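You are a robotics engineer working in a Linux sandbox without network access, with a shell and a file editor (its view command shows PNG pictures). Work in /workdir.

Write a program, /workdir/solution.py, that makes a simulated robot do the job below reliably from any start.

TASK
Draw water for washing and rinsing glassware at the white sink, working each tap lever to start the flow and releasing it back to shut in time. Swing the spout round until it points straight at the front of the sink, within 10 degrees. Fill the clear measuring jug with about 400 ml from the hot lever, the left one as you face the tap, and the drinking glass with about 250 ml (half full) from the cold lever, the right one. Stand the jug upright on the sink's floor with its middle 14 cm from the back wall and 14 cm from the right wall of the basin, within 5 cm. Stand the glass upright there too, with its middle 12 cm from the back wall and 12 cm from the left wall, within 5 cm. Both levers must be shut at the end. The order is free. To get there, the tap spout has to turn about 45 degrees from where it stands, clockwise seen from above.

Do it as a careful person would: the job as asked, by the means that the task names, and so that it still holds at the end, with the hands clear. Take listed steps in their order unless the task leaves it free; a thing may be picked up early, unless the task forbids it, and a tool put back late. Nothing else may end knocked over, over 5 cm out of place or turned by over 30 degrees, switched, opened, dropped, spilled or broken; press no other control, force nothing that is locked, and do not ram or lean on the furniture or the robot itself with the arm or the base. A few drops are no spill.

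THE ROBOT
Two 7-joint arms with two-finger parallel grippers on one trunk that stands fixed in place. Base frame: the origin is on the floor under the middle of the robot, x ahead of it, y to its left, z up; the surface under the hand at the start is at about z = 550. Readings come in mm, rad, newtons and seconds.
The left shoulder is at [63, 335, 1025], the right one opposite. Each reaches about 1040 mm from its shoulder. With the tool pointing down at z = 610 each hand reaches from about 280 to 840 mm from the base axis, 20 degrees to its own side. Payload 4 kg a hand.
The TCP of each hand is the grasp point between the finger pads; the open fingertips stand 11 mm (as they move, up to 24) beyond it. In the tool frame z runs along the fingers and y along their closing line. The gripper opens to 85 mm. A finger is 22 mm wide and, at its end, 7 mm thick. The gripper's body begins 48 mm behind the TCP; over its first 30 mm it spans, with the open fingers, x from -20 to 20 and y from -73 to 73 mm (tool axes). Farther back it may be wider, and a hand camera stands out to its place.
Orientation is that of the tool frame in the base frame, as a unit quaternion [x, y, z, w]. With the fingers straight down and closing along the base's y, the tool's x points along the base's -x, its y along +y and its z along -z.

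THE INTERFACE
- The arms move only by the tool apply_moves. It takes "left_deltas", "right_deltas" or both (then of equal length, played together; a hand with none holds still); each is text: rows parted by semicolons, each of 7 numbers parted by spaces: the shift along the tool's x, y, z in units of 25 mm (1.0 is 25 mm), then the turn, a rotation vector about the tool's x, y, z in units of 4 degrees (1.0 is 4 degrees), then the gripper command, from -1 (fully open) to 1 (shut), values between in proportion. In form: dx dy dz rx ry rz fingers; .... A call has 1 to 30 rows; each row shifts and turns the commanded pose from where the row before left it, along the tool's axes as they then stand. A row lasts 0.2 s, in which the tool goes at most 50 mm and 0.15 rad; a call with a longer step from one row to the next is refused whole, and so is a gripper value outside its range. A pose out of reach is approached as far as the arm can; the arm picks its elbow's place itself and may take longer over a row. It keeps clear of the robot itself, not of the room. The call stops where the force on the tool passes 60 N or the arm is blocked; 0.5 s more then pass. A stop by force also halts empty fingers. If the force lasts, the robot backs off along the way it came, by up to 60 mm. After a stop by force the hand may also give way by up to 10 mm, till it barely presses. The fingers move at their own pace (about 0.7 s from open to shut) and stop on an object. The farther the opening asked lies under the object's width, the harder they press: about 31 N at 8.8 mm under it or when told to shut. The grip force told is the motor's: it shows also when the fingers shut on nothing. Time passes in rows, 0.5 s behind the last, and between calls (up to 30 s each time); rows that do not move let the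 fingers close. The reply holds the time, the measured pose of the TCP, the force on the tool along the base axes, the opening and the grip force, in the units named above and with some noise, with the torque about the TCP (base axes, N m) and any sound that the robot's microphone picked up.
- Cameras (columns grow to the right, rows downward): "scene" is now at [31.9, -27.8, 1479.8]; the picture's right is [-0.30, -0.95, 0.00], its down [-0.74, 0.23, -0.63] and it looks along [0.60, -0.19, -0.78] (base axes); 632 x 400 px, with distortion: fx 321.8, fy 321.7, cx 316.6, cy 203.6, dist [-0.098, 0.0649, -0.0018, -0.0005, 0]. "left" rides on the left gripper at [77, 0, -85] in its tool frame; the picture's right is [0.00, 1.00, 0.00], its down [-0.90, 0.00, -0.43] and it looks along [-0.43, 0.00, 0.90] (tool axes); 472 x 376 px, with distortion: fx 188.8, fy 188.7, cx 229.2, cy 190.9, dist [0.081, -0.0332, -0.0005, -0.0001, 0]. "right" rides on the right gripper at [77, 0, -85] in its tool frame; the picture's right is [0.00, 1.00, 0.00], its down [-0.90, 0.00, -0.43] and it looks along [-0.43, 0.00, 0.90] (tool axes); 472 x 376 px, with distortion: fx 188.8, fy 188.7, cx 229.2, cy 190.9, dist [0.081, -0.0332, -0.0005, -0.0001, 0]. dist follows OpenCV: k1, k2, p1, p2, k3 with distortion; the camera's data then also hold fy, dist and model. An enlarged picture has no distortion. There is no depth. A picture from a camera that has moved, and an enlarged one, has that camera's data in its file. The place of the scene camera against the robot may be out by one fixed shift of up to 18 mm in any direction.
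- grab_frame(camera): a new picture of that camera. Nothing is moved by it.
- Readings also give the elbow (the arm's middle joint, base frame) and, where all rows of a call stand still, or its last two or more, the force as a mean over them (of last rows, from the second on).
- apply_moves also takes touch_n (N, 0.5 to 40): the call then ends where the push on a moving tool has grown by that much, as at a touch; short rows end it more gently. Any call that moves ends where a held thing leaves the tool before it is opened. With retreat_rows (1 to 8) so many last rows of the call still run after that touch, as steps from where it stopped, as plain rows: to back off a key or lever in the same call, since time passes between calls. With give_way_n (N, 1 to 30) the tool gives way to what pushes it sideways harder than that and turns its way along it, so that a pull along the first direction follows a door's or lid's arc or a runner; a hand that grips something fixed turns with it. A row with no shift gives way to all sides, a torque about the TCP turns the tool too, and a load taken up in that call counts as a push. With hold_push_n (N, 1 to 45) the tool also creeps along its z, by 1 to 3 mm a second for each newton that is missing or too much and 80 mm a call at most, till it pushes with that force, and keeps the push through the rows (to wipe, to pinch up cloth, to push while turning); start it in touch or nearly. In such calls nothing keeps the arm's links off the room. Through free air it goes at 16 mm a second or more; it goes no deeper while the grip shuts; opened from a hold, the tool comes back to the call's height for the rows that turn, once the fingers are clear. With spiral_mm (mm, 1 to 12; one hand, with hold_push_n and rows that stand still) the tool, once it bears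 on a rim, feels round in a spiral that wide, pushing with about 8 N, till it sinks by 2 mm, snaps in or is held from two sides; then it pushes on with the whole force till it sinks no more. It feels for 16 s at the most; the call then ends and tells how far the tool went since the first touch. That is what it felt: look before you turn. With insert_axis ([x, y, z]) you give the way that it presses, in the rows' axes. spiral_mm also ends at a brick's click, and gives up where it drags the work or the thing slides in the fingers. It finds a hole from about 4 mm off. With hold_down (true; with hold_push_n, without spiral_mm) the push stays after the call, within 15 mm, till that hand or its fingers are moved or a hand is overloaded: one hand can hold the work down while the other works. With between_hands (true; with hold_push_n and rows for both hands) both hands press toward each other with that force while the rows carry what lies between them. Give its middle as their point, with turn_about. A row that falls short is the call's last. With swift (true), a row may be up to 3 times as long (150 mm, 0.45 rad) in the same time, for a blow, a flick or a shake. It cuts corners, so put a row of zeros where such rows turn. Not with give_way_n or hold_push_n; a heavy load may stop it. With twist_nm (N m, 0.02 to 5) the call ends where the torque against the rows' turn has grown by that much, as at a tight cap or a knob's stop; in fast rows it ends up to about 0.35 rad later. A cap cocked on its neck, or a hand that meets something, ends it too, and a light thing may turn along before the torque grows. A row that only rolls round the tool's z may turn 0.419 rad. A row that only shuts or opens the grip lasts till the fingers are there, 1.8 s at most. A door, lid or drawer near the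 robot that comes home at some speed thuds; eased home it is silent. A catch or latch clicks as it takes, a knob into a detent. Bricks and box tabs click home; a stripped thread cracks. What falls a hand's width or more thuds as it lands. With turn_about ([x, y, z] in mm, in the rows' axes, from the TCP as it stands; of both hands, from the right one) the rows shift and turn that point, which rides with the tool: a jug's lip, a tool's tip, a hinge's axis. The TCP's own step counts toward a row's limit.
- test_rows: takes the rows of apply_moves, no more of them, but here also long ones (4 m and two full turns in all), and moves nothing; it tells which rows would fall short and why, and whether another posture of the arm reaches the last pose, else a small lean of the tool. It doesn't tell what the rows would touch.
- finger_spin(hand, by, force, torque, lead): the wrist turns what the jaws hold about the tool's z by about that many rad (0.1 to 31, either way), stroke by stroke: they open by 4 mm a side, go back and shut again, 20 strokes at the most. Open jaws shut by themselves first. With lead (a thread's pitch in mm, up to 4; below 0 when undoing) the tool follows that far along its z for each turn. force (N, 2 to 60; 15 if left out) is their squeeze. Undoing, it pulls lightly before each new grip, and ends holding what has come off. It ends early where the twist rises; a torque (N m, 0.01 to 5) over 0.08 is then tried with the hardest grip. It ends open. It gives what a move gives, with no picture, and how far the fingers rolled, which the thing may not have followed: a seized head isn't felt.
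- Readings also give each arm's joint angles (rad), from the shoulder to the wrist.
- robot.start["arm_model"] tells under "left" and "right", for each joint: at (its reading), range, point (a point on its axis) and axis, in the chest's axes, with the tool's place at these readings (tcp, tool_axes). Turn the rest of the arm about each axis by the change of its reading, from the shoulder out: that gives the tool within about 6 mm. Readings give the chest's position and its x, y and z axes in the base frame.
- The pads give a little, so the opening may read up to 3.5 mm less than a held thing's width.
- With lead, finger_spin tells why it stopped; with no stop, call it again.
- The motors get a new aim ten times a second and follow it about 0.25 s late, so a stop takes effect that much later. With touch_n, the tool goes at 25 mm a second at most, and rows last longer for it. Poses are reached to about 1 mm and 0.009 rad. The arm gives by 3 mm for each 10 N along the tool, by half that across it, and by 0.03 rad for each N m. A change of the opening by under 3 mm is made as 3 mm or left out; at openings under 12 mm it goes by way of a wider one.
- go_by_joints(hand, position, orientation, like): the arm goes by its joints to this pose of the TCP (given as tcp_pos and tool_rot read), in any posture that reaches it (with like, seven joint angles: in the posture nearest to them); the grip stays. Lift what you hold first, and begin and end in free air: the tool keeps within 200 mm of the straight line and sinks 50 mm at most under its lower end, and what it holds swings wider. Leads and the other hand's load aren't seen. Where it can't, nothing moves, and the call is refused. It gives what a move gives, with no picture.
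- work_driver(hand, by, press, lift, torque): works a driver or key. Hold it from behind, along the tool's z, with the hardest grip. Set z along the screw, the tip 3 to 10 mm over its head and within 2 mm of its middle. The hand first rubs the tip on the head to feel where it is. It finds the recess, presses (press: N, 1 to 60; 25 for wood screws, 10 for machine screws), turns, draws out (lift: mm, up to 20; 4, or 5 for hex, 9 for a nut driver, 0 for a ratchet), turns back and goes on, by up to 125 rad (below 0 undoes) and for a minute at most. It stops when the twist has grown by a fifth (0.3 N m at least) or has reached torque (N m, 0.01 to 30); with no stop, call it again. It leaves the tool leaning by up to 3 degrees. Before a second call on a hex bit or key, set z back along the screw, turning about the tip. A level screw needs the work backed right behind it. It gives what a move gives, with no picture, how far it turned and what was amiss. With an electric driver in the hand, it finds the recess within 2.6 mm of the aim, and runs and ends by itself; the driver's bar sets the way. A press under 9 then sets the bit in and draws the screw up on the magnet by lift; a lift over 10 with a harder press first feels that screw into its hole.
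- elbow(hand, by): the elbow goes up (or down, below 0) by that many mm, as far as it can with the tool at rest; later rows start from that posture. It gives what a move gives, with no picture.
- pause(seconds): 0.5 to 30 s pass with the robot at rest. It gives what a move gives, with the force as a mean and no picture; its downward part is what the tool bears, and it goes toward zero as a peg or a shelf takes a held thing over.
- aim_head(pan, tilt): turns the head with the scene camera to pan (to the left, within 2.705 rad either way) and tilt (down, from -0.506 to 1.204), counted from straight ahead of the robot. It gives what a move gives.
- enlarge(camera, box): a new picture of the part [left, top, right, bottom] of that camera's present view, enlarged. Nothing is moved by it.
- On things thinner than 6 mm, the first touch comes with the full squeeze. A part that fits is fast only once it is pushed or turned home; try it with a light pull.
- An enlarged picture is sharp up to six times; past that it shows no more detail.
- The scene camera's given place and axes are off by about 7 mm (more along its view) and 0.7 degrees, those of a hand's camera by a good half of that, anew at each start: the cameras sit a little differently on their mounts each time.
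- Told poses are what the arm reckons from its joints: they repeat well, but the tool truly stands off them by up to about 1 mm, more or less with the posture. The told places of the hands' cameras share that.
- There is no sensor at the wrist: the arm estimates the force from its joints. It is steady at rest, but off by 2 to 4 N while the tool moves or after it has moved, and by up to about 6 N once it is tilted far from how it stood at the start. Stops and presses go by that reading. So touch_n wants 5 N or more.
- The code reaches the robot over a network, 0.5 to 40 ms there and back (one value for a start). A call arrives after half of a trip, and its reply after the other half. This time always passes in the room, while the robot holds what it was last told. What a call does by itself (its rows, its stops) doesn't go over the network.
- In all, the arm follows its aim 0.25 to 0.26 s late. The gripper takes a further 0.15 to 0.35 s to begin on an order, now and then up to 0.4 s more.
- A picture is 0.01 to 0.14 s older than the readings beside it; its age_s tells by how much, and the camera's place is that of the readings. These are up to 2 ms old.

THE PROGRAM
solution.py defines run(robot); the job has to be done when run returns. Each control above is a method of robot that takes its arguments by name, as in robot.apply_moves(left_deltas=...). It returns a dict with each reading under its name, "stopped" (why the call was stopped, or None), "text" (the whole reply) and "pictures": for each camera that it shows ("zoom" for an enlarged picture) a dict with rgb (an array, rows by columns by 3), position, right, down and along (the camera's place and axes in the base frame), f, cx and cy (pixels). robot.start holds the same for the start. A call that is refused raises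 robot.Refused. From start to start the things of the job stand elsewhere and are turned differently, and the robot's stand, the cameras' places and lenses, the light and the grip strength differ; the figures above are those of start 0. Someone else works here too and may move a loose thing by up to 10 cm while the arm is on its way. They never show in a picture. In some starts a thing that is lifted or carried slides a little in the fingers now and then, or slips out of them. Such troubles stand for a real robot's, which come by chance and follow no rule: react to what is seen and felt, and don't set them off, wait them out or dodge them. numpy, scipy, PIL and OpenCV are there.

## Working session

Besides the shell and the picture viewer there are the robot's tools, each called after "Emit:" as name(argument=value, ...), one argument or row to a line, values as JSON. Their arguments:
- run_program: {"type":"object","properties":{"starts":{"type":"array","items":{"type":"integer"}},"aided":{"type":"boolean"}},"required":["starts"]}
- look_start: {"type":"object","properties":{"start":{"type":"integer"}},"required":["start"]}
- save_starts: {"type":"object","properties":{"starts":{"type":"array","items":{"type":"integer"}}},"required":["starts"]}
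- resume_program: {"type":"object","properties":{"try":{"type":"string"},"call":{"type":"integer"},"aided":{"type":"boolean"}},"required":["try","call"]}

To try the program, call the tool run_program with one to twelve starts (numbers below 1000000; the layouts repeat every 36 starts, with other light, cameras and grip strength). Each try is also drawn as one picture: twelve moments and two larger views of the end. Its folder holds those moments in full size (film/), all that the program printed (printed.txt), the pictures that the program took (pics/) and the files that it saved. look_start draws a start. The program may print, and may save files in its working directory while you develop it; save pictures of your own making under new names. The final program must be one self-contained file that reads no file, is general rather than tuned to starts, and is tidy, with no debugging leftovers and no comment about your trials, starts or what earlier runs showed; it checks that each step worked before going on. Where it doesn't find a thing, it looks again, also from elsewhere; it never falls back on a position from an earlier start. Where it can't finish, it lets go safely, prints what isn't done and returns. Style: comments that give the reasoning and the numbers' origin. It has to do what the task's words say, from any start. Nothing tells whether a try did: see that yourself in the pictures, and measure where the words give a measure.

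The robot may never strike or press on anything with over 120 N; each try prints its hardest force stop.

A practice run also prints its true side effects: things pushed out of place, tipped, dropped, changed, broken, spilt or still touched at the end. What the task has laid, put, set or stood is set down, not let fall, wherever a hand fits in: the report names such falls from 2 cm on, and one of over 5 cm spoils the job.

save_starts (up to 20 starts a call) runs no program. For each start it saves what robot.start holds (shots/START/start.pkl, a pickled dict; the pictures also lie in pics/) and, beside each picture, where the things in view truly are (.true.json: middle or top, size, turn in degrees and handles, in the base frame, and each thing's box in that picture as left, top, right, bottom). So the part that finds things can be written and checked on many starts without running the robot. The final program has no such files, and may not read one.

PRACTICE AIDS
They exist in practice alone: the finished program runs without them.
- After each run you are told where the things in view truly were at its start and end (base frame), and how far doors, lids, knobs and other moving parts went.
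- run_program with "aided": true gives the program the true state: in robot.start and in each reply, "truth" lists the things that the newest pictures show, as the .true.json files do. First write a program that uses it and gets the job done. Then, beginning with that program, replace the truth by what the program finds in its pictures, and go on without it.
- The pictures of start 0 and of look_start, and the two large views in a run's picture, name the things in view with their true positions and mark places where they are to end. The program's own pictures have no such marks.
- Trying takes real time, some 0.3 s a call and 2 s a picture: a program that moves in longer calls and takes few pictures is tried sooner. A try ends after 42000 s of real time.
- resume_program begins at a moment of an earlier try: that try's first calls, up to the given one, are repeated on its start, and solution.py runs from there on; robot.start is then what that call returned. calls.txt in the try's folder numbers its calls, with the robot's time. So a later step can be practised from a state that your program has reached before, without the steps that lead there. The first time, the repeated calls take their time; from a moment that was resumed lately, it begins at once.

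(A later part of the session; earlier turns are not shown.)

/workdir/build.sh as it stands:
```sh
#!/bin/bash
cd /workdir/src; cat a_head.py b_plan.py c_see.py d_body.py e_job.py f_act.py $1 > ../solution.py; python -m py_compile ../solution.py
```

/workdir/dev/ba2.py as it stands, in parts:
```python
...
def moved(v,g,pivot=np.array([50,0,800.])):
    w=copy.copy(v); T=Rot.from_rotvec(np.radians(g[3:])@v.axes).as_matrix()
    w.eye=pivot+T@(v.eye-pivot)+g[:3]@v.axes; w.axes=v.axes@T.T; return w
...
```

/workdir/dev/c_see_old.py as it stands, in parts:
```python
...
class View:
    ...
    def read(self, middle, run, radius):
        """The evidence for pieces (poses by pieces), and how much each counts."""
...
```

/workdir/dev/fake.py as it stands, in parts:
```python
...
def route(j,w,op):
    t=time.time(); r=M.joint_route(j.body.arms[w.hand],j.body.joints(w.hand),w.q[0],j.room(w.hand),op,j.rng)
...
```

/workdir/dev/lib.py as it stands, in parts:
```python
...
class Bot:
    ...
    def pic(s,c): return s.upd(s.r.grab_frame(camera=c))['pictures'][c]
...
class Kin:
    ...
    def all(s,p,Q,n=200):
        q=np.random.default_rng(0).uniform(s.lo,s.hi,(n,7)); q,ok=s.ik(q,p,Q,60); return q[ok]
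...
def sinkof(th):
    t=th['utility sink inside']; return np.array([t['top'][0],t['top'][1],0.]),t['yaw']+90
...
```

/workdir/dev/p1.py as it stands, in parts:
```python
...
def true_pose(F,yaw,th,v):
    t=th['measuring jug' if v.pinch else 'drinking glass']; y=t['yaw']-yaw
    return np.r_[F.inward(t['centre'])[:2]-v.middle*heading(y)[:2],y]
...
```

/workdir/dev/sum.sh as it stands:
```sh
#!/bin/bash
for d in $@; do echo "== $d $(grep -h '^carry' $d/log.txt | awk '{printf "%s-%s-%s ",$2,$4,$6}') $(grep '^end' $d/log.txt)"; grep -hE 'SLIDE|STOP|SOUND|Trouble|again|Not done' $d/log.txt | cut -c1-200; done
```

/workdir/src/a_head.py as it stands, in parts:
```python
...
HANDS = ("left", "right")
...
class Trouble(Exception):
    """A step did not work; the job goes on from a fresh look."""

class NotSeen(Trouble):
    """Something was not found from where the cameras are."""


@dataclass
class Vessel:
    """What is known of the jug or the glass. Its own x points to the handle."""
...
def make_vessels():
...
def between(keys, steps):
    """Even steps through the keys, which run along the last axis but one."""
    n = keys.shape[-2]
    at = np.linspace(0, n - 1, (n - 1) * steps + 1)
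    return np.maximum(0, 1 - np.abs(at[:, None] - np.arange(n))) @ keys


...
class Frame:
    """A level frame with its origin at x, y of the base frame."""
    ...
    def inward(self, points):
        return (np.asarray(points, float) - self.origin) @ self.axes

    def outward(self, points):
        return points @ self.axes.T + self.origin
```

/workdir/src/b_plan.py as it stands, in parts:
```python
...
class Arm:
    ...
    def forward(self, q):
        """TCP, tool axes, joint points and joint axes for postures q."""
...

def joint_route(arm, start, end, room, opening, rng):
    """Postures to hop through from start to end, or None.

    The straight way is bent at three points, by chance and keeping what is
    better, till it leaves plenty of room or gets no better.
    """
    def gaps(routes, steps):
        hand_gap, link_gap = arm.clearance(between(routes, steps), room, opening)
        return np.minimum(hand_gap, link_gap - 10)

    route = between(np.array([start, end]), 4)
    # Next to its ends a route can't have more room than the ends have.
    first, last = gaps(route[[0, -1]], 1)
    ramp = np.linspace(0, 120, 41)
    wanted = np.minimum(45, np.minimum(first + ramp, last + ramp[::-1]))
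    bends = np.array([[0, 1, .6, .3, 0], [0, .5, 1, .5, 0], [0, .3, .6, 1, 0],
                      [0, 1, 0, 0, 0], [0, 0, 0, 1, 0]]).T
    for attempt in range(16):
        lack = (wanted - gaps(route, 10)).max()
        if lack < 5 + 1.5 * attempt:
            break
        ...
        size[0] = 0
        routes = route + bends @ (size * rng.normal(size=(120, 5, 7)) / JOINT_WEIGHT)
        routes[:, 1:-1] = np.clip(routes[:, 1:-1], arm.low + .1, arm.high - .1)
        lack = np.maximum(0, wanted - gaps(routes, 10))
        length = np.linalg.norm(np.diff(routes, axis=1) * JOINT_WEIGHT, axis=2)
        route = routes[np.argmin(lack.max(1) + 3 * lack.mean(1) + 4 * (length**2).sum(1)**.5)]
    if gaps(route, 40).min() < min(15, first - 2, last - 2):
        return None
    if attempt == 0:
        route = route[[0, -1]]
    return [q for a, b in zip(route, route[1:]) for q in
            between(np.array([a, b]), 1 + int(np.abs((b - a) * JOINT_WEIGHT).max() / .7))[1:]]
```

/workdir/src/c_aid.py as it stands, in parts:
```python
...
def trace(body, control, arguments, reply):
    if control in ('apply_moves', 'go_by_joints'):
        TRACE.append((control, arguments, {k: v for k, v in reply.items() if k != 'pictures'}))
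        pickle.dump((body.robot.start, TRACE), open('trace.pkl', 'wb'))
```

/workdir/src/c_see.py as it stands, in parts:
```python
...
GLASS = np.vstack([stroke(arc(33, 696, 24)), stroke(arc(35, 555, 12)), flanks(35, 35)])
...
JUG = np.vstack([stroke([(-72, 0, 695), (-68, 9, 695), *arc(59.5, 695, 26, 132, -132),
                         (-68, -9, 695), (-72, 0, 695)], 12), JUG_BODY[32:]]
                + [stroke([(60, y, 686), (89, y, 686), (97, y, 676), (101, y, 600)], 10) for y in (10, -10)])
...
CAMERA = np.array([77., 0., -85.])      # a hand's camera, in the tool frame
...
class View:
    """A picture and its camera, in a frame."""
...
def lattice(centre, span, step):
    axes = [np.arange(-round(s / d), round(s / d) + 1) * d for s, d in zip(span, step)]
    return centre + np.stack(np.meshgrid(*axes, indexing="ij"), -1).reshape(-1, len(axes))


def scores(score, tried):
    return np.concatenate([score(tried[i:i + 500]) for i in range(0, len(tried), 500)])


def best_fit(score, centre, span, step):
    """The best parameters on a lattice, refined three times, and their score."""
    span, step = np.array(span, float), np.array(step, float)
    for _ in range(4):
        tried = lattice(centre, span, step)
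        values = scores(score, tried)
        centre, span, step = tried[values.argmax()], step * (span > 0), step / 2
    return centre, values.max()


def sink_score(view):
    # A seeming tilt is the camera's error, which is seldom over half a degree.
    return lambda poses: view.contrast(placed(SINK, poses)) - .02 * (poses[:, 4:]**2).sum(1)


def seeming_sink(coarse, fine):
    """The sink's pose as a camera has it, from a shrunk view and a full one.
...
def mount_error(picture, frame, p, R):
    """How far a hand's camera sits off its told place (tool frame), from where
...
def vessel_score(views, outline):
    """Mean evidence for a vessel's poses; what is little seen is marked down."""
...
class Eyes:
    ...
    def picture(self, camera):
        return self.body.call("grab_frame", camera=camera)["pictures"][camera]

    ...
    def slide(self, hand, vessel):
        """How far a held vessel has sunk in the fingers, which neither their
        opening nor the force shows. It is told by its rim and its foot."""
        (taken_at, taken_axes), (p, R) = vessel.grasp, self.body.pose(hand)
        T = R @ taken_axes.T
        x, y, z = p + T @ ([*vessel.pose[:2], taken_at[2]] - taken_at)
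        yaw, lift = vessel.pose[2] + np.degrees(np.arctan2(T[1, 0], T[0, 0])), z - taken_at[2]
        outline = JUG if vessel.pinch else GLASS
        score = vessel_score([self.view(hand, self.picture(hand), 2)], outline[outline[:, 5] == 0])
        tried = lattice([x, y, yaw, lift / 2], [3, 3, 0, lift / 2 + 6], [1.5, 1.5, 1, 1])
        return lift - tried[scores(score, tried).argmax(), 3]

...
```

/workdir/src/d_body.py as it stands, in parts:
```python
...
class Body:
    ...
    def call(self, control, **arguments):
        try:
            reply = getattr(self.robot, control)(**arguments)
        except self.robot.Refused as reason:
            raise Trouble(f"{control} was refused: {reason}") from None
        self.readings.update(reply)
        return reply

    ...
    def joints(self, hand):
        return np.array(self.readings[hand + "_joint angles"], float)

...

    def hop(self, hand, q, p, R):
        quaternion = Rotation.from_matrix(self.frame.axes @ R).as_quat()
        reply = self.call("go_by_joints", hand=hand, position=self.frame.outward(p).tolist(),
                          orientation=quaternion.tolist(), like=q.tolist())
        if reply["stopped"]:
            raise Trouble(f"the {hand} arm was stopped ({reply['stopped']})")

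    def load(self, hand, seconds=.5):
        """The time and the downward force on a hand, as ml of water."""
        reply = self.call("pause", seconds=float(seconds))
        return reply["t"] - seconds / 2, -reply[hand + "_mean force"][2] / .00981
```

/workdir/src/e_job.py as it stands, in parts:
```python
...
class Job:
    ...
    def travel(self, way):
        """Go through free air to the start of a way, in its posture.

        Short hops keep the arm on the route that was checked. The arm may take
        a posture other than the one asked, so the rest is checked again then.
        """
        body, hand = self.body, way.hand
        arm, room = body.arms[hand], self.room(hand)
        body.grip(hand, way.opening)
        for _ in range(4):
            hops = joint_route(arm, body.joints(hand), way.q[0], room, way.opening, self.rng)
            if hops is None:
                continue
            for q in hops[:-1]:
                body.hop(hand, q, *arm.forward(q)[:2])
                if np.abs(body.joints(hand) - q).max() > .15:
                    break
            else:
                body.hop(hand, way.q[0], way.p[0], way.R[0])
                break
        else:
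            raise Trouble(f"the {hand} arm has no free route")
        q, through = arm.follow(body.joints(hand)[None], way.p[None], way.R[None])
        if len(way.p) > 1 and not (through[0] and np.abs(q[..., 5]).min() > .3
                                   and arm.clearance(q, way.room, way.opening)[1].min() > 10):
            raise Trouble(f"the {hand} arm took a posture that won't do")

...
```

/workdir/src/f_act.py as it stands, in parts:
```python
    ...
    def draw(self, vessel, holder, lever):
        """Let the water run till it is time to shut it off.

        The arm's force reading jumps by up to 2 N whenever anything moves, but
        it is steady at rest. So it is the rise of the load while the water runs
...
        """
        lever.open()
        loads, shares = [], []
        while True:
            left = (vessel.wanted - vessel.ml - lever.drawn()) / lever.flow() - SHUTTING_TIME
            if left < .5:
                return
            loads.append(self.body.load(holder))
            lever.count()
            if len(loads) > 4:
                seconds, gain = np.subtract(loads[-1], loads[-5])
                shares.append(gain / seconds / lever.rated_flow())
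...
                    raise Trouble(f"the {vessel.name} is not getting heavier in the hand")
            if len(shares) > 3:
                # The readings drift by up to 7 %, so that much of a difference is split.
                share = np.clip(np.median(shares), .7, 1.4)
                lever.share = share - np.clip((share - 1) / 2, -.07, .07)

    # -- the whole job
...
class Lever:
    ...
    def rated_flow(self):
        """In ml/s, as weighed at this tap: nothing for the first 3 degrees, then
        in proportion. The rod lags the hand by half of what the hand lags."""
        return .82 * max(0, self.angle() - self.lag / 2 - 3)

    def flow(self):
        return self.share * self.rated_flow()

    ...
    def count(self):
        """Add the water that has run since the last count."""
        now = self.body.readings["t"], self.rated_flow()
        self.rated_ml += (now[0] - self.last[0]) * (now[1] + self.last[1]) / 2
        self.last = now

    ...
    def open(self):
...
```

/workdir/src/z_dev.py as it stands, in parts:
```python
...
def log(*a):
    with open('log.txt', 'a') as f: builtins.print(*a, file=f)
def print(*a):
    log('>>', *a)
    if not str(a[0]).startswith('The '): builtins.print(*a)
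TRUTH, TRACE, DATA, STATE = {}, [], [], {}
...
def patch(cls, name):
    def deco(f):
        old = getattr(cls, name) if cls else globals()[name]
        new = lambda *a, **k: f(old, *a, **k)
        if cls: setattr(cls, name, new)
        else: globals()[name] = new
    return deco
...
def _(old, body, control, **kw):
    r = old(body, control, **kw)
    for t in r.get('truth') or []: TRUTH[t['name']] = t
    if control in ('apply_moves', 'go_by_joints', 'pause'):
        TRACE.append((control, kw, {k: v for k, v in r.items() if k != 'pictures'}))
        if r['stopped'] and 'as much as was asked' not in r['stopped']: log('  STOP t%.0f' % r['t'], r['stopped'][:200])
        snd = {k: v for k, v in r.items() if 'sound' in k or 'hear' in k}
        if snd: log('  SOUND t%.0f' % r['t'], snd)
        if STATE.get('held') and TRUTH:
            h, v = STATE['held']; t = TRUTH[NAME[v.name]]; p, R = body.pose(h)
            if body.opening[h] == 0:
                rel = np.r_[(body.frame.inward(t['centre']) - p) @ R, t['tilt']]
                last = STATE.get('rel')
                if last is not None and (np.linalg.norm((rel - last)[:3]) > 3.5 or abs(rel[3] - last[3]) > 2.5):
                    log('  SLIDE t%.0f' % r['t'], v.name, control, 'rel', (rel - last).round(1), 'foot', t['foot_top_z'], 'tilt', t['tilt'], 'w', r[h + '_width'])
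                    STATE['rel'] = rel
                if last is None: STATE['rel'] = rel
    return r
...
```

```bash
cd /workdir && cat > dev/p13.py <<'EOF'
import sys,json; sys.path.insert(0,'/workdir/dev')
from p1 import *
from multiprocessing import Pool
def job(run):
    st,T=pickle.load(open(run+'/trace.pkl','rb')); th={t['name']:t for t in st['truth']}
    O,yaw=sinkof(th); F=Frame(O[0],O[1],yaw); out=[]
    pose=lambda r,h:(F.inward(r[h+'_tcp_pos']),F.axes.T@Rot.from_quat(r[h+'_tool_rot']).as_matrix())
    m={h:mount_error(st['pictures'][h],F,*pose(st,h))[0] for h in HANDS}
    held=[]; grasp={}
    for c,k,r in T:
        for t in r.get('truth') or []: th[t['name']]=t
        for h in HANDS:
            p,R=pose(r,h); v=[v for v in make_vessels() if v.held_width[0]<=r[h+'_width']<=v.held_width[1] and p[2]<715]
            if not v: grasp.pop(h,0); continue
            v=v[0]
            if h not in grasp: grasp[h]=(p,R,true_pose(F,yaw,th,v))
            t=th['measuring jug' if v.pinch else 'drinking glass']
            held.append((h,v,p,R,grasp[h],t['centre'][2]-(622.5 if v.pinch else 624),t['tilt'],r['t']))
    for f in sorted(glob.glob(run+'/pics/*t.json')):
        h=f.split('_')[-1][:-5]; pic=json.load(open(f)); e=F.inward(pic['position'])
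        c=[x for x in held if x[0]==h and np.linalg.norm(x[2]+x[3]@CAMERA-e)<1.5 and x[2][2]>685]
        if not c: continue
        _,v,p,R,(p0,R0,vp),tl,tilt,t=c[-1]; pic['rgb']=cv2.imread(f[:-4]+'png')[...,::-1]
        Tm=R@R0.T; x,y,z=p+Tm@([*vp[:2],p0[2]]-p0); yw=vp[2]+np.degrees(np.arctan2(Tm[1,0],Tm[0,0])); lift=z-p0[2]
        o=JUG if v.pinch else GLASS; res=[]
        for sh,oo in((2,o[o[:,5]==0]),(2,o[(o[:,5]==0)&(o[:,2]>680)]),(1,o[o[:,5]==0]),(2,o)):
            sc=vessel_score([View(pic,F,R@m[h],sh)],oo); G=lattice([x,y,yw,lift/2],[3,3,0,lift/2+6],[1.5,1.5,1,1]); s=scores(sc,G); d=lift-G[:,3]
            res.append((d[s.argmax()],s[d>v.lift/2].max()-s[d<=v.lift/2].max(),s.max()))
        out.append((f[9:],v.name,lift-tl,tilt,res))
    return out
if __name__=='__main__':
    with Pool(4) as P: R=sum(P.map(job,sorted(glob.glob(sys.argv[1]))),[])
    print(len(R))
    for n in('glass','jug'):
        A=np.array([r[4] for r in R if r[1]==n and r[2]<5]); print(n,len(A))
        for i in range(A.shape[1]): print('  margin pct',np.percentile(A[:,i,1],[50,90,99,100]).round(2),'slide',np.percentile(A[:,i,0],[0,1,50,99,100]).round(),'score',np.percentile(A[:,i,2],[0,10,50]).round(2))
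    for r in R:
        if r[2]>5 or r[4][0][1]>-.08: print(r[0],r[1],'%.0f'%r[2],r[3],np.round(r[4],2).tolist())
EOF
OMP_NUM_THREADS=1 python dev/p13.py 'runs/016*'
```

```text
365
glass 176
  margin pct [-0.78 -0.48 -0.26 -0.25] slide [-5. -5. -3. -0. -0.] score [0.26 0.73 1.12]
  margin pct [-1.07 -0.6  -0.33 -0.19] slide [-5. -5. -3. -0. -0.] score [0.28 0.61 1.09]
  margin pct [-0.7  -0.43 -0.24 -0.19] slide [-5. -5. -3. -0.  0.] score [0.38 0.6  1.01]
  margin pct [-0.54 -0.37 -0.24 -0.16] slide [-6. -5. -3. -0.  0.] score [0.15 0.95 1.24]
jug 188
  margin pct [-0.25 -0.07  0.    0.05] slide [-5. -5. -1. 18. 24.] score [0.27 0.37 0.53]
  margin pct [-0.24 -0.04  0.1   0.14] slide [-5. -5. -1. 25. 26.] score [0.34 0.43 0.58]
  margin pct [-0.35 -0.16 -0.07 -0.04] slide [-6. -5. -1.  3.  4.] score [0.28 0.41 0.61]
  margin pct [-0.16 -0.05 -0.01  0.  ] slide [-6. -5. -2.  4. 24.] score [0.38 0.48 0.59]
start221/pics/178_left.json glass 20 0 [[17.25, 0.78, 0.92], [18.25, 0.82, 0.74], [17.25, 0.74, 0.89], [17.25, 0.49, 1.03]]
start221/pics/321_right.json jug -3 5 [[5.11, -0.08, 0.28], [4.11, -0.06, 0.41], [3.11, -0.09, 0.29], [3.11, -0.05, 0.52]]
start221/pics/323_right.json jug -3 5 [[4.85, -0.07, 0.39], [4.85, -0.09, 0.51], [2.85, -0.1, 0.37], [2.85, -0.03, 0.59]]
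start221/pics/325_right.json jug -3 5 [[5.2, -0.01, 0.32], [3.2, -0.06, 0.48], [3.2, -0.11, 0.36], [3.2, -0.02, 0.57]]
start221/pics/334_right.json jug -3 5 [[1.39, -0.06, 0.36], [0.39, -0.11, 0.55], [1.39, -0.14, 0.38], [1.39, -0.04, 0.59]]
start221/pics/374_right.json jug -3 5 [[2.39, -0.06, 0.32], [2.39, -0.11, 0.51], [2.39, -0.16, 0.37], [2.39, -0.07, 0.56]]
start221/pics/375_right.json jug -3 5 [[2.39, -0.06, 0.33], [2.39, -0.12, 0.53], [2.39, -0.15, 0.37], [2.39, -0.08, 0.56]]
start221/pics/377_right.json jug -3 5 [[3.6, -0.04, 0.31], [3.6, -0.12, 0.51], [2.6, -0.04, 0.32], [2.6, -0.06, 0.55]]
start221/pics/385_right.json jug -3 5 [[5.82, -0.07, 0.29], [2.82, -0.11, 0.42], [3.82, -0.11, 0.3], [3.82, -0.07, 0.49]]
start224/pics/265_right.json jug -0 0 [[-2.27, -0.06, 0.32], [-2.27, -0.07, 0.43], [-3.27, -0.23, 0.45], [-2.27, -0.05, 0.39]]
start224/pics/266_right.json jug -0 0 [[-2.27, -0.07, 0.33], [-2.27, -0.09, 0.43], [-2.27, -0.2, 0.42], [-3.27, -0.06, 0.38]]
start224/pics/270_right.json jug 0 0 [[-1.58, -0.06, 0.32], [-1.58, -0.03, 0.39], [-2.58, -0.13, 0.4], [-2.58, -0.07, 0.44]]
start224/pics/272_right.json jug 0 0 [[-1.15, -0.04, 0.37], [24.85, 0.02, 0.41], [-2.15, -0.24, 0.5], [-2.15, -0.07, 0.46]]
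start225/pics/244_right.json jug 0 0 [[-1.19, -0.08, 0.48], [23.81, 0.14, 0.49], [-3.19, -0.11, 0.48], [-3.19, -0.06, 0.64]]
start225/pics/286_right.json jug 0 0 [[-0.19, -0.03, 0.44], [23.81, 0.09, 0.52], [-1.19, -0.21, 0.55], [23.81, 0.0, 0.61]]
start225/pics/287_right.json jug 0 0 [[-0.19, -0.04, 0.44], [23.81, 0.07, 0.5], [-1.19, -0.18, 0.51], [-1.19, -0.01, 0.61]]
start225/pics/289_right.json jug 0 0 [[23.86, 0.0, 0.43], [23.86, 0.03, 0.49], [-1.14, -0.21, 0.56], [-1.14, -0.0, 0.6]]
start225/pics/291_right.json jug -0 0 [[-0.84, -0.07, 0.47], [23.16, 0.02, 0.47], [-1.84, -0.17, 0.52], [-0.84, -0.01, 0.59]]
start225/pics/293_right.json jug -0 0 [[-0.9, -0.08, 0.47], [23.1, 0.03, 0.46], [-0.9, -0.26, 0.6], [-0.9, -0.03, 0.58]]
start225/pics/295_right.json jug 0 0 [[-0.61, -0.07, 0.42], [-0.61, -0.01, 0.43], [-0.61, -0.26, 0.58], [-0.61, -0.03, 0.57]]
start225/pics/297_right.json jug 0 0 [[-0.08, -0.05, 0.44], [24.92, 0.0, 0.45], [-1.08, -0.26, 0.58], [-1.08, -0.03, 0.59]]
start227/pics/325_right.json jug 0 2 [[18.37, 0.03, 0.27], [18.37, 0.1, 0.39], [-3.63, -0.09, 0.31], [4.37, -0.01, 0.42]]
start227/pics/326_right.json jug 0 2 [[18.37, 0.05, 0.27], [18.37, 0.09, 0.4], [-3.63, -0.11, 0.33], [4.37, -0.01, 0.42]]
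```

```bash
cd /workdir && cat > dev/sub.py <<'EOF'
def sub(path, a, b):
    path='/workdir/src/'+path
    s=open(path).read(); assert s.count(a)==1,(path,a,s.count(a)); open(path,'w').write(s.replace(a,b))
EOF
python - <<'EOF'
import sys; sys.path.insert(0,'/workdir/dev')
from sub import sub
sub('c_see.py', "self.picture(hand), 2)], outline[outline", "self.picture(hand))], outline[outline")

# weighing
sub('f_act.py', '''        The arm's force reading jumps by up to 2 N whenever anything moves, but
        it is steady at rest. So it is the rise of the load while the water runs
        that is weighed, over four readings at a time, which gives the flow.
        """
        lever.open()
        loads, shares = [], []
''', '''        The arm's force reading jumps by up to 2 N whenever anything moves, but
        it is steady at rest. So it is the rise of the load while the water runs
        that is weighed, which gives the flow. Medians pass over the odd jump.
        """
        lever.open()
        loads = []
''')
sub('f_act.py', '''            if len(loads) > 4:
                seconds, gain = np.subtract(loads[-1], loads[-5])
                shares.append(gain / seconds / lever.rated_flow())
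                if shares[-1] < .35:
                    raise Trouble(f"the {vessel.name} is not getting heavier in the hand")
            if len(shares) > 3:
                # The readings drift by up to 7 %, so that much of a difference is split.
                share = np.clip(np.median(shares), .7, 1.4)
                lever.share = share - np.clip((share - 1) / 2, -.07, .07)
''', '''            if len(loads) > 7:
                if rise(loads[-8:], 1) < lever.rated_flow() / 3:
                    raise Trouble(f"the {vessel.name} is not getting heavier in the hand")
                # The readings drift by up to 7 %, so that much of a difference is split.
                share = np.clip(rise(loads, 3) / lever.rated_flow(), .7, 1.4)
                lever.share = share - np.clip((share - 1) / 2, -.07, .07)
''')
sub('e_job.py', '''@dataclass
class Carry:''', '''def rise(loads, apart):
    """The median rate of rise between timed loads so many readings apart."""
    seconds, gain = np.subtract(loads[apart:], loads[:-apart]).T
    return np.median(gain / seconds)


@dataclass
class Carry:''')

# routes
sub('b_plan.py', '''def joint_route(arm, start, end, room, opening, rng):
    """Postures to hop through from start to end, or None.

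    The straight way is bent at three points, by chance and keeping what is
    better, till it leaves plenty of room or gets no better.
    """''', '''def joint_route(arm, start, end, room, opening, rng, scatter):
    """Postures to hop through from start to end, or None.

    The straight way is bent at three points, by chance and keeping what is
    better, till it leaves plenty of room or gets no better. With scatter (rad)
    it is bent from the outset, to get a route other than one that has failed.
    """''')
sub('b_plan.py', '''    route = between(np.array([start, end]), 4)
''', '''    route = between(np.array([start, end]), 4)
    route[1:-1] = np.clip(rng.normal(route[1:-1], scatter), arm.low + .1, arm.high - .1)
''')
sub('b_plan.py', "    if attempt == 0:\n", "    if attempt == 0 and not scatter:\n")
sub('a_head.py', '''class NotSeen(Trouble):''', '''class Refusal(Trouble):
    """The robot refused a call, so nothing has moved."""


class NotSeen(Trouble):''')
sub('d_body.py', 'raise Trouble(f"{control} was refused', 'raise Refusal(f"{control} was refused')
sub('d_body.py', '''    def hop(self, hand, q, p, R):
        quaternion = Rotation.from_matrix(self.frame.axes @ R).as_quat()
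        reply = self.call("go_by_joints", hand=hand, position=self.frame.outward(p).tolist(),
                          orientation=quaternion.tolist(), like=q.tolist())
        if reply["stopped"]:
            raise Trouble(f"the {hand} arm was stopped ({reply['stopped']})")
''', '''    def hop(self, hand, q, p, R):
        """Go by the joints to a pose, in a posture near q; tell whether the arm went."""
        quaternion = Rotation.from_matrix(self.frame.axes @ R).as_quat()
        try:
            reply = self.call("go_by_joints", hand=hand, position=self.frame.outward(p).tolist(),
                              orientation=quaternion.tolist(), like=q.tolist())
        except Refusal:
            return False
        if reply["stopped"]:
            raise Trouble(f"the {hand} arm was stopped ({reply['stopped']})")
        return True

    def hop_through(self, hand, postures):
        """Tell whether the arm got through the postures; it stops at one that it misses."""
        return all(self.hop(hand, q, *self.arms[hand].forward(q)[:2])
                   and np.abs(self.joints(hand) - q).max() < .15 for q in postures)
''')
sub('e_job.py', '''        Short hops keep the arm on the route that was checked. The arm may take
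        a posture other than the one asked, so the rest is checked again then.
''', '''        Short hops keep the arm on the route that was checked. Where it refuses
        a hop or takes a posture other than the one asked, a new route is made.
''')
sub('e_job.py', '''        for _ in range(4):
            hops = joint_route(arm, body.joints(hand), way.q[0], room, way.opening, self.rng)
            if hops is None:
                continue
            for q in hops[:-1]:
                body.hop(hand, q, *arm.forward(q)[:2])
                if np.abs(body.joints(hand) - q).max() > .15:
                    break
            else:
                body.hop(hand, way.q[0], way.p[0], way.R[0])
                break
        else:
''', '''        for scatter in (0, 0, .1, .2, .3):
            hops = joint_route(arm, body.joints(hand), way.q[0], room, way.opening, self.rng, scatter)
            if hops and body.hop_through(hand, hops[:-1]) and body.hop(hand, way.q[0], way.p[0], way.R[0]):
                break
        else:
''')
sub('z_dev.py', '''    r = old(body, control, **kw)
''', '''    try: r = old(body, control, **kw)
    except Refusal as e:
        log('  REFUSED t%.0f' % body.readings['t'], e, {k: np.round(v, 2).tolist() if isinstance(v, list) else v for k, v in kw.items()}, body.joints(kw['hand']) if 'hand' in kw else ''); raise
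''')
EOF
sed -i "s/SLIDE|STOP/SLIDE|REFUSED|STOP/" dev/sum.sh; ./build.sh z_dev.py; cat dev/fake.py | head -70
```

```text
"""offline planner check"""
import sys,time; sys.path.insert(0,'/workdir/dev')
from lib import shot,sinkof,rz,np,Rot
src=''.join(open('/workdir/src/'+f).read() for f in('a_head.py','b_plan.py','d_body.py','e_job.py'))
import types; M=types.ModuleType('M'); sys.modules['M']=M; exec(src,M.__dict__)
M.Eyes=lambda b:None; M.CAMERA=np.array([77.,0,-85])
class R0:
    def __init__(s,d): s.start=d
def setq(j,h,q): j.body.readings[h+'_joint angles']=q
def desc(j,w):
    q=w.q; arm=j.body.arms[w.hand]
    return '%s m%.1f j6 %.2f lim %.2f trav %.1f'%(w.hand[0],-w.merit,np.abs(q[:,5]).min(),np.minimum(q-arm.low,arm.high-q).min(),np.linalg.norm(np.diff(q,axis=0),axis=1).sum())
def route(j,w,op):
    t=time.time(); r=M.joint_route(j.body.arms[w.hand],j.body.joints(w.hand),w.q[0],j.room(w.hand),op,j.rng)
    return 'NOROUTE' if r is None else 'h%d'%len(r)
def setup(s):
    d,th=shot(s);O,yaw=sinkof(th); j=M.Job(R0(d)); F=M.Frame(O[0],O[1],yaw); j.body.set_frame(F); j.spout=45.
    for v,n in zip(j.vessels,('drinking glass','measuring jug')):
        t=th[n]; c=F.inward(t['centre'])[:2]; y=t['yaw']-yaw; v.pose=np.r_[c-v.middle*M.heading(y)[:2],y]
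    o=''
    for h,sg in(('left',1),('right',-1)):
        w=j.plan_look(h,F.inward([300,300*sg,1300]),np.array([0,0,650.]),30); o+=' '+desc(j,w)[:7]+route(j,w,85); setq(j,h,w.q[0]); j.lookout[h]=w
    return j,o
if __name__=='__main__':
  for s in map(int,sys.argv[1:]):
    t0=time.time(); j,o=setup(s)
    ws=sorted([w for h in M.HANDS for w in j.plan_spout(h)[:1]],key=lambda w:-w.merit); o+=' | spout '+(desc(j,ws[0])+' '+route(j,ws[0],70) if ws else 'NONE'); j.spout=0.
    for it in range(6):
        v=[v for v in j.vessels if not v.filled()]
        if not v: break
        v=v[0]; c=j.plan_fill(v)
        if c:
            o+='\n   fill '+v.name+' '+desc(j,c.way)+' tilt %.0f '%np.degrees(np.arccos(-c.way.R[0,2,2]))+route(j,c.way,v.opening); setq(j,c.way.hand,c.way.q[c.station])
            o+=' lever '+desc(j,j.dbg)+' '+route(j,j.dbg,40); setq(j,c.way.hand,j.lookout[c.way.hand].q[0]); v.ml=v.wanted; v.pose=c.end
        else:
            b=[u for u in j.vessels if u is not v][0] if j.plan_fill(v,True) else v
            c=j.plan_shift(b,True)
            if not c: o+='\n   NO SHIFT '+b.name; break
            o+='\n   shift '+b.name+' '+desc(j,c.way)+' '+route(j,c.way,b.opening)+' to %s'%c.end.round(); b.pose=c.end
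    print(s,'%.0fs'%(time.time()-t0),o,flush=True)
```

```bash
cd /workdir && cat > src/z_force.py <<'EOF'
@patch(Eyes, 'survey')
def _(old, eyes, vs):
    STATE['n'] = STATE.get('n', 0) + 1
    if STATE['n'] in (1, 4): raise NotSeen('forced')
    return old(eyes, vs)
EOF
./build.sh "z_dev.py z_force.py"; tail -8 solution.py
```

```text
    finally:
        log('end t%.0f real %.0f' % (job.body.readings['t'], time.time() - t0))
        pickle.dump((job.body.robot.start, TRACE), open('trace.pkl', 'wb'))
@patch(Eyes, 'survey')
def _(old, eyes, vs):
    STATE['n'] = STATE.get('n', 0) + 1
    if STATE['n'] in (1, 4): raise NotSeen('forced')
    return old(eyes, vs)
```

Emit:
run_program(
  starts=[228,229,230,231,232,233,234,235,240],
  aided=true,
)

```text
start 228: the program ran to its end; ended at 421 s after 301 calls; force stops 0; side effects: none; picture: runs/017_start228/film.png
truly, at the start (base frame, mm): tap spout middle [690.0, -105.0, 1130.0], turned to 45.0 degrees (shut 0.0, open 60.0); measuring jug middle [425.0, -133.0, 622.0], turned -87.0 degrees; utility sink inside top [443.0, -50.0, 550.0], turned -90.0 degrees; drinking glass middle [553.0, 33.0, 624.0], turned 20.0 degrees
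truly, at the end (base frame, mm): tap spout middle [667.0, -50.0, 1130.0], turned to 0.1 degrees (shut 0.0, open 60.0); measuring jug middle [522.0, -163.0, 622.0], turned -79.0 degrees; utility sink inside top [443.0, -50.0, 550.0], turned -90.0 degrees; drinking glass middle [543.0, 82.0, 624.0], turned 18.0 degrees
truly, parts that move: tap spout turns from 0 (shut) to 60 (open) degrees: 45 at the start, 0.1 to 46 on the way, 0.1 at the end; hot tap turns from 0 (shut) to 85 (open) degrees: 0 at the start, 0 to 19.8 on the way, -0 at the end; cold tap turns from 0 (shut) to 85 (open) degrees: 0 at the start, 0 to 16.8 on the way, -0 at the end
Looking again from nearer: forced.
Looking again from nearer: forced.
Done.

start 229: the program ran to its end; ended at 566 s after 402 calls; force stops 0; side effects: none; picture: runs/017_start229/film.png
truly, at the start (base frame, mm): tap spout middle [690.0, -55.0, 1130.0], turned to 45.0 degrees (shut 0.0, open 60.0); measuring jug middle [457.0, -28.0, 622.0], turned 160.0 degrees; utility sink inside top [443.0, 0.0, 550.0], turned -90.0 degrees; drinking glass middle [571.0, 114.0, 624.0], turned -104.0 degrees
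truly, at the end (base frame, mm): tap spout middle [667.0, 0.0, 1130.0], turned to -0.3 degrees (shut 0.0, open 60.0); measuring jug middle [523.0, -110.0, 622.0], turned 109.0 degrees; utility sink inside top [443.0, 0.0, 550.0], turned -90.0 degrees; drinking glass middle [542.0, 134.0, 624.0], turned -83.0 degrees
truly, parts that move: tap spout turns from 0 (shut) to 60 (open) degrees: 45 at the start, -0.3 to 45 on the way, -0.3 at the end; hot tap turns from 0 (shut) to 85 (open) degrees: 0 at the start, 0 to 20.9 on the way, -0 at the end; cold tap turns from 0 (shut) to 85 (open) degrees: 0 at the start, 0 to 20.7 on the way, 0 at the end
Looking again from nearer: forced.
Looking again from nearer: forced.
Trouble: the jug has slid 21 mm in the fingers.
Trouble: the jug is no longer where it stood.
Done.

start 230: the program ran to its end; ended at 461 s after 304 calls; force stops 0; side effects: none; picture: runs/017_start230/film.png
truly, at the start (base frame, mm): tap spout middle [732.0, -103.0, 1130.0], turned to 45.0 degrees (shut 0.0, open 60.0); measuring jug middle [566.0, 185.0, 622.0], turned -24.0 degrees; utility sink inside top [596.0, 111.0, 550.0], turned -135.0 degrees; drinking glass middle [760.0, 133.0, 624.0], turned 18.0 degrees
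truly, at the end (base frame, mm): tap spout middle [753.0, -49.0, 1130.0], turned to 1.2 degrees (shut 0.0, open 60.0); measuring jug middle [573.0, -25.0, 622.0], turned -127.0 degrees; utility sink inside top [596.0, 111.0, 550.0], turned -135.0 degrees; drinking glass middle [761.0, 132.0, 624.0], turned 18.0 degrees
truly, parts that move: tap spout turns from 0 (shut) to 60 (open) degrees: 45 at the start, 1.2 to 45 on the way, 1.2 at the end; cold tap turns from 0 (shut) to 85 (open) degrees: 0 at the start, 0 to 24.7 on the way, -0 at the end; hot tap turns from 0 (shut) to 85 (open) degrees: 0 at the start, 0 to 20.2 on the way, -0 at the end
Looking again from nearer: forced.
Trouble: the spout is not to be seen.
Looking again from nearer: forced.
Done.

start 231: the program ran to its end; ended at 412 s after 304 calls; force stops 0; side effects: none; picture: runs/017_start231/film.png
truly, at the start (base frame, mm): tap spout middle [790.0, -55.0, 1130.0], turned to 45.0 degrees (shut 0.0, open 60.0); measuring jug middle [436.0, 40.0, 622.0], turned 44.0 degrees; utility sink inside top [543.0, 0.0, 550.0], turned -90.0 degrees; drinking glass middle [651.0, 173.0, 624.0], turned -93.0 degrees
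truly, at the end (base frame, mm): tap spout middle [767.0, 0.0, 1130.0], turned to 0.1 degrees (shut 0.0, open 60.0); measuring jug middle [619.0, -116.0, 622.0], turned 116.0 degrees; utility sink inside top [543.0, 0.0, 550.0], turned -90.0 degrees; drinking glass middle [641.0, 130.0, 624.0], turned -109.0 degrees
truly, parts that move: tap spout turns from 0 (shut) to 60 (open) degrees: 45 at the start, 0.1 to 45.3 on the way, 0.1 at the end; hot tap turns from 0 (shut) to 85 (open) degrees: 0 at the start, 0 to 20.2 on the way, 0 at the end; cold tap turns from 0 (shut) to 85 (open) degrees: 0 at the start, 0 to 21.2 on the way, 0 at the end
Looking again from nearer: forced.
Looking again from nearer: forced.
Trouble: the jug is no longer where it stood.
Done.

start 232: the program ran to its end; ended at 484 s after 345 calls; force stops 0; side effects: none; picture: runs/017_start232/film.png
truly, at the start (base frame, mm): tap spout middle [810.0, 25.0, 1130.0], turned to 45.0 degrees (shut 0.0, open 60.0); measuring jug middle [754.0, -84.0, 622.0], turned -3.0 degrees; utility sink inside top [596.0, -111.0, 550.0], turned -45.0 degrees; drinking glass middle [583.0, -12.0, 624.0], turned -62.0 degrees
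truly, at the end (base frame, mm): tap spout middle [755.0, 47.0, 1130.0], turned to 0.0 degrees (shut 0.0, open 60.0); measuring jug middle [729.0, -134.0, 622.0], turned -13.0 degrees; utility sink inside top [596.0, -111.0, 550.0], turned -45.0 degrees; drinking glass middle [572.0, 51.0, 624.0], turned -35.0 degrees
truly, parts that move: tap spout turns from 0 (shut) to 60 (open) degrees: 45 at the start, 0 to 45.1 on the way, 0 at the end; hot tap turns from 0 (shut) to 85 (open) degrees: 0 at the start, 0 to 20.4 on the way, 0 at the end; cold tap turns from 0 (shut) to 85 (open) degrees: 0 at the start, 0 to 20.1 on the way, -0 at the end
Looking again from nearer: forced.
Trouble: the spout is not to be seen.
Looking again from nearer: forced.
Trouble: the spout is not to be seen.
Done.

start 233: the program ran to its end; ended at 447 s after 315 calls; force stops 0; side effects: none; picture: runs/017_start233/film.png
truly, at the start (base frame, mm): tap spout middle [740.0, -5.0, 1130.0], turned to 45.0 degrees (shut 0.0, open 60.0); measuring jug middle [395.0, -52.0, 622.0], turned -72.0 degrees; utility sink inside top [493.0, 50.0, 550.0], turned -90.0 degrees; drinking glass middle [502.0, 241.0, 624.0], turned -8.0 degrees
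truly, at the end (base frame, mm): tap spout middle [717.0, 50.0, 1130.0], turned to 0.3 degrees (shut 0.0, open 60.0); measuring jug middle [574.0, -60.0, 622.0], turned -30.0 degrees; utility sink inside top [493.0, 50.0, 550.0], turned -90.0 degrees; drinking glass middle [592.0, 179.0, 624.0], turned -68.0 degrees
truly, parts that move: tap spout turns from 0 (shut) to 60 (open) degrees: 45 at the start, 0.3 to 45.2 on the way, 0.3 at the end; hot tap turns from 0 (shut) to 85 (open) degrees: 0 at the start, 0 to 20.8 on the way, -0 at the end; cold tap turns from 0 (shut) to 85 (open) degrees: 0 at the start, 0 to 20.9 on the way, -0 at the end
Looking again from nearer: forced.
Trouble: the glass has slid 10 mm in the fingers.
Looking again from nearer: forced.
Done.

start 234: the program ran to its end; ended at 424 s after 296 calls; force stops 0; side effects: none; picture: runs/017_start234/film.png
truly, at the start (base frame, mm): tap spout middle [690.0, -55.0, 1130.0], turned to 45.0 degrees (shut 0.0, open 60.0); measuring jug middle [415.0, -56.0, 622.0], turned 84.0 degrees; utility sink inside top [443.0, 0.0, 550.0], turned -90.0 degrees; drinking glass middle [410.0, 202.0, 624.0], turned -118.0 degrees
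truly, at the end (base frame, mm): tap spout middle [667.0, 0.0, 1130.0], turned to 0.2 degrees (shut 0.0, open 60.0); measuring jug middle [521.0, -114.0, 622.0], turned 115.0 degrees; utility sink inside top [443.0, 0.0, 550.0], turned -90.0 degrees; drinking glass middle [544.0, 131.0, 624.0], turned -164.0 degrees
truly, parts that move: tap spout turns from 0 (shut) to 60 (open) degrees: 45 at the start, 0.2 to 45.2 on the way, 0.2 at the end; hot tap turns from 0 (shut) to 85 (open) degrees: 0 at the start, 0 to 20.7 on the way, -0 at the end; cold tap turns from 0 (shut) to 85 (open) degrees: 0 at the start, 0 to 20.5 on the way, -0 at the end
Looking again from nearer: forced.
Looking again from nearer: forced.
Done.

start 235: the program ran to its end; ended at 569 s after 391 calls; force stops 0; side effects: none; picture: runs/017_start235/film.png
truly, at the start (base frame, mm): tap spout middle [740.0, -55.0, 1130.0], turned to 45.0 degrees (shut 0.0, open 60.0); measuring jug middle [530.0, -62.0, 622.0], turned -112.0 degrees; utility sink inside top [493.0, 0.0, 550.0], turned -90.0 degrees; drinking glass middle [664.0, 124.0, 624.0], turned 52.0 degrees
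truly, at the end (base frame, mm): tap spout middle [717.0, 1.0, 1130.0], turned to -0.6 degrees (shut 0.0, open 60.0); measuring jug middle [572.0, -107.0, 622.0], turned -144.0 degrees; utility sink inside top [493.0, 0.0, 550.0], turned -90.0 degrees; drinking glass middle [588.0, 132.0, 624.0], turned 42.0 degrees
truly, parts that move: tap spout turns from 0 (shut) to 60 (open) degrees: 45 at the start, -0.6 to 45 on the way, -0.6 at the end; hot tap turns from 0 (shut) to 85 (open) degrees: 0 at the start, 0 to 20.4 on the way, -0 at the end; cold tap turns from 0 (shut) to 85 (open) degrees: 0 at the start, 0 to 20.5 on the way, -0 at the end
Looking again from nearer: forced.
Looking again from nearer: forced.
Trouble: the glass has slid 9 mm in the fingers.
Trouble: the jug is no longer where it stood.
Done.

start 240: the program ran to its end; ended at 420 s after 301 calls; force stops 0; side effects: none; picture: runs/017_start240/film.png
truly, at the start (base frame, mm): tap spout middle [810.0, 95.0, 1130.0], turned to 45.0 degrees (shut 0.0, open 60.0); measuring jug middle [509.0, -150.0, 622.0], turned -69.0 degrees; utility sink inside top [596.0, -40.0, 550.0], turned -45.0 degrees; drinking glass middle [654.0, 151.0, 624.0], turned 6.0 degrees
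truly, at the end (base frame, mm): tap spout middle [755.0, 118.0, 1130.0], turned to -0.0 degrees (shut 0.0, open 60.0); measuring jug middle [732.0, -63.0, 622.0], turned -156.0 degrees; utility sink inside top [596.0, -40.0, 550.0], turned -45.0 degrees; drinking glass middle [571.0, 122.0, 624.0], turned 35.0 degrees
truly, parts that move: tap spout turns from 0 (shut) to 60 (open) degrees: 45 at the start, 0 to 45.4 on the way, -0 at the end; hot tap turns from 0 (shut) to 85 (open) degrees: 0 at the start, 0 to 20.6 on the way, 0 at the end; cold tap turns from 0 (shut) to 85 (open) degrees: 0 at the start, 0 to 20.6 on the way, -0 at the end
Looking again from nearer: forced.
Trouble: the spout is not to be seen.
Looking again from nearer: forced.
Trouble: the spout is not to be seen.
Done.
```

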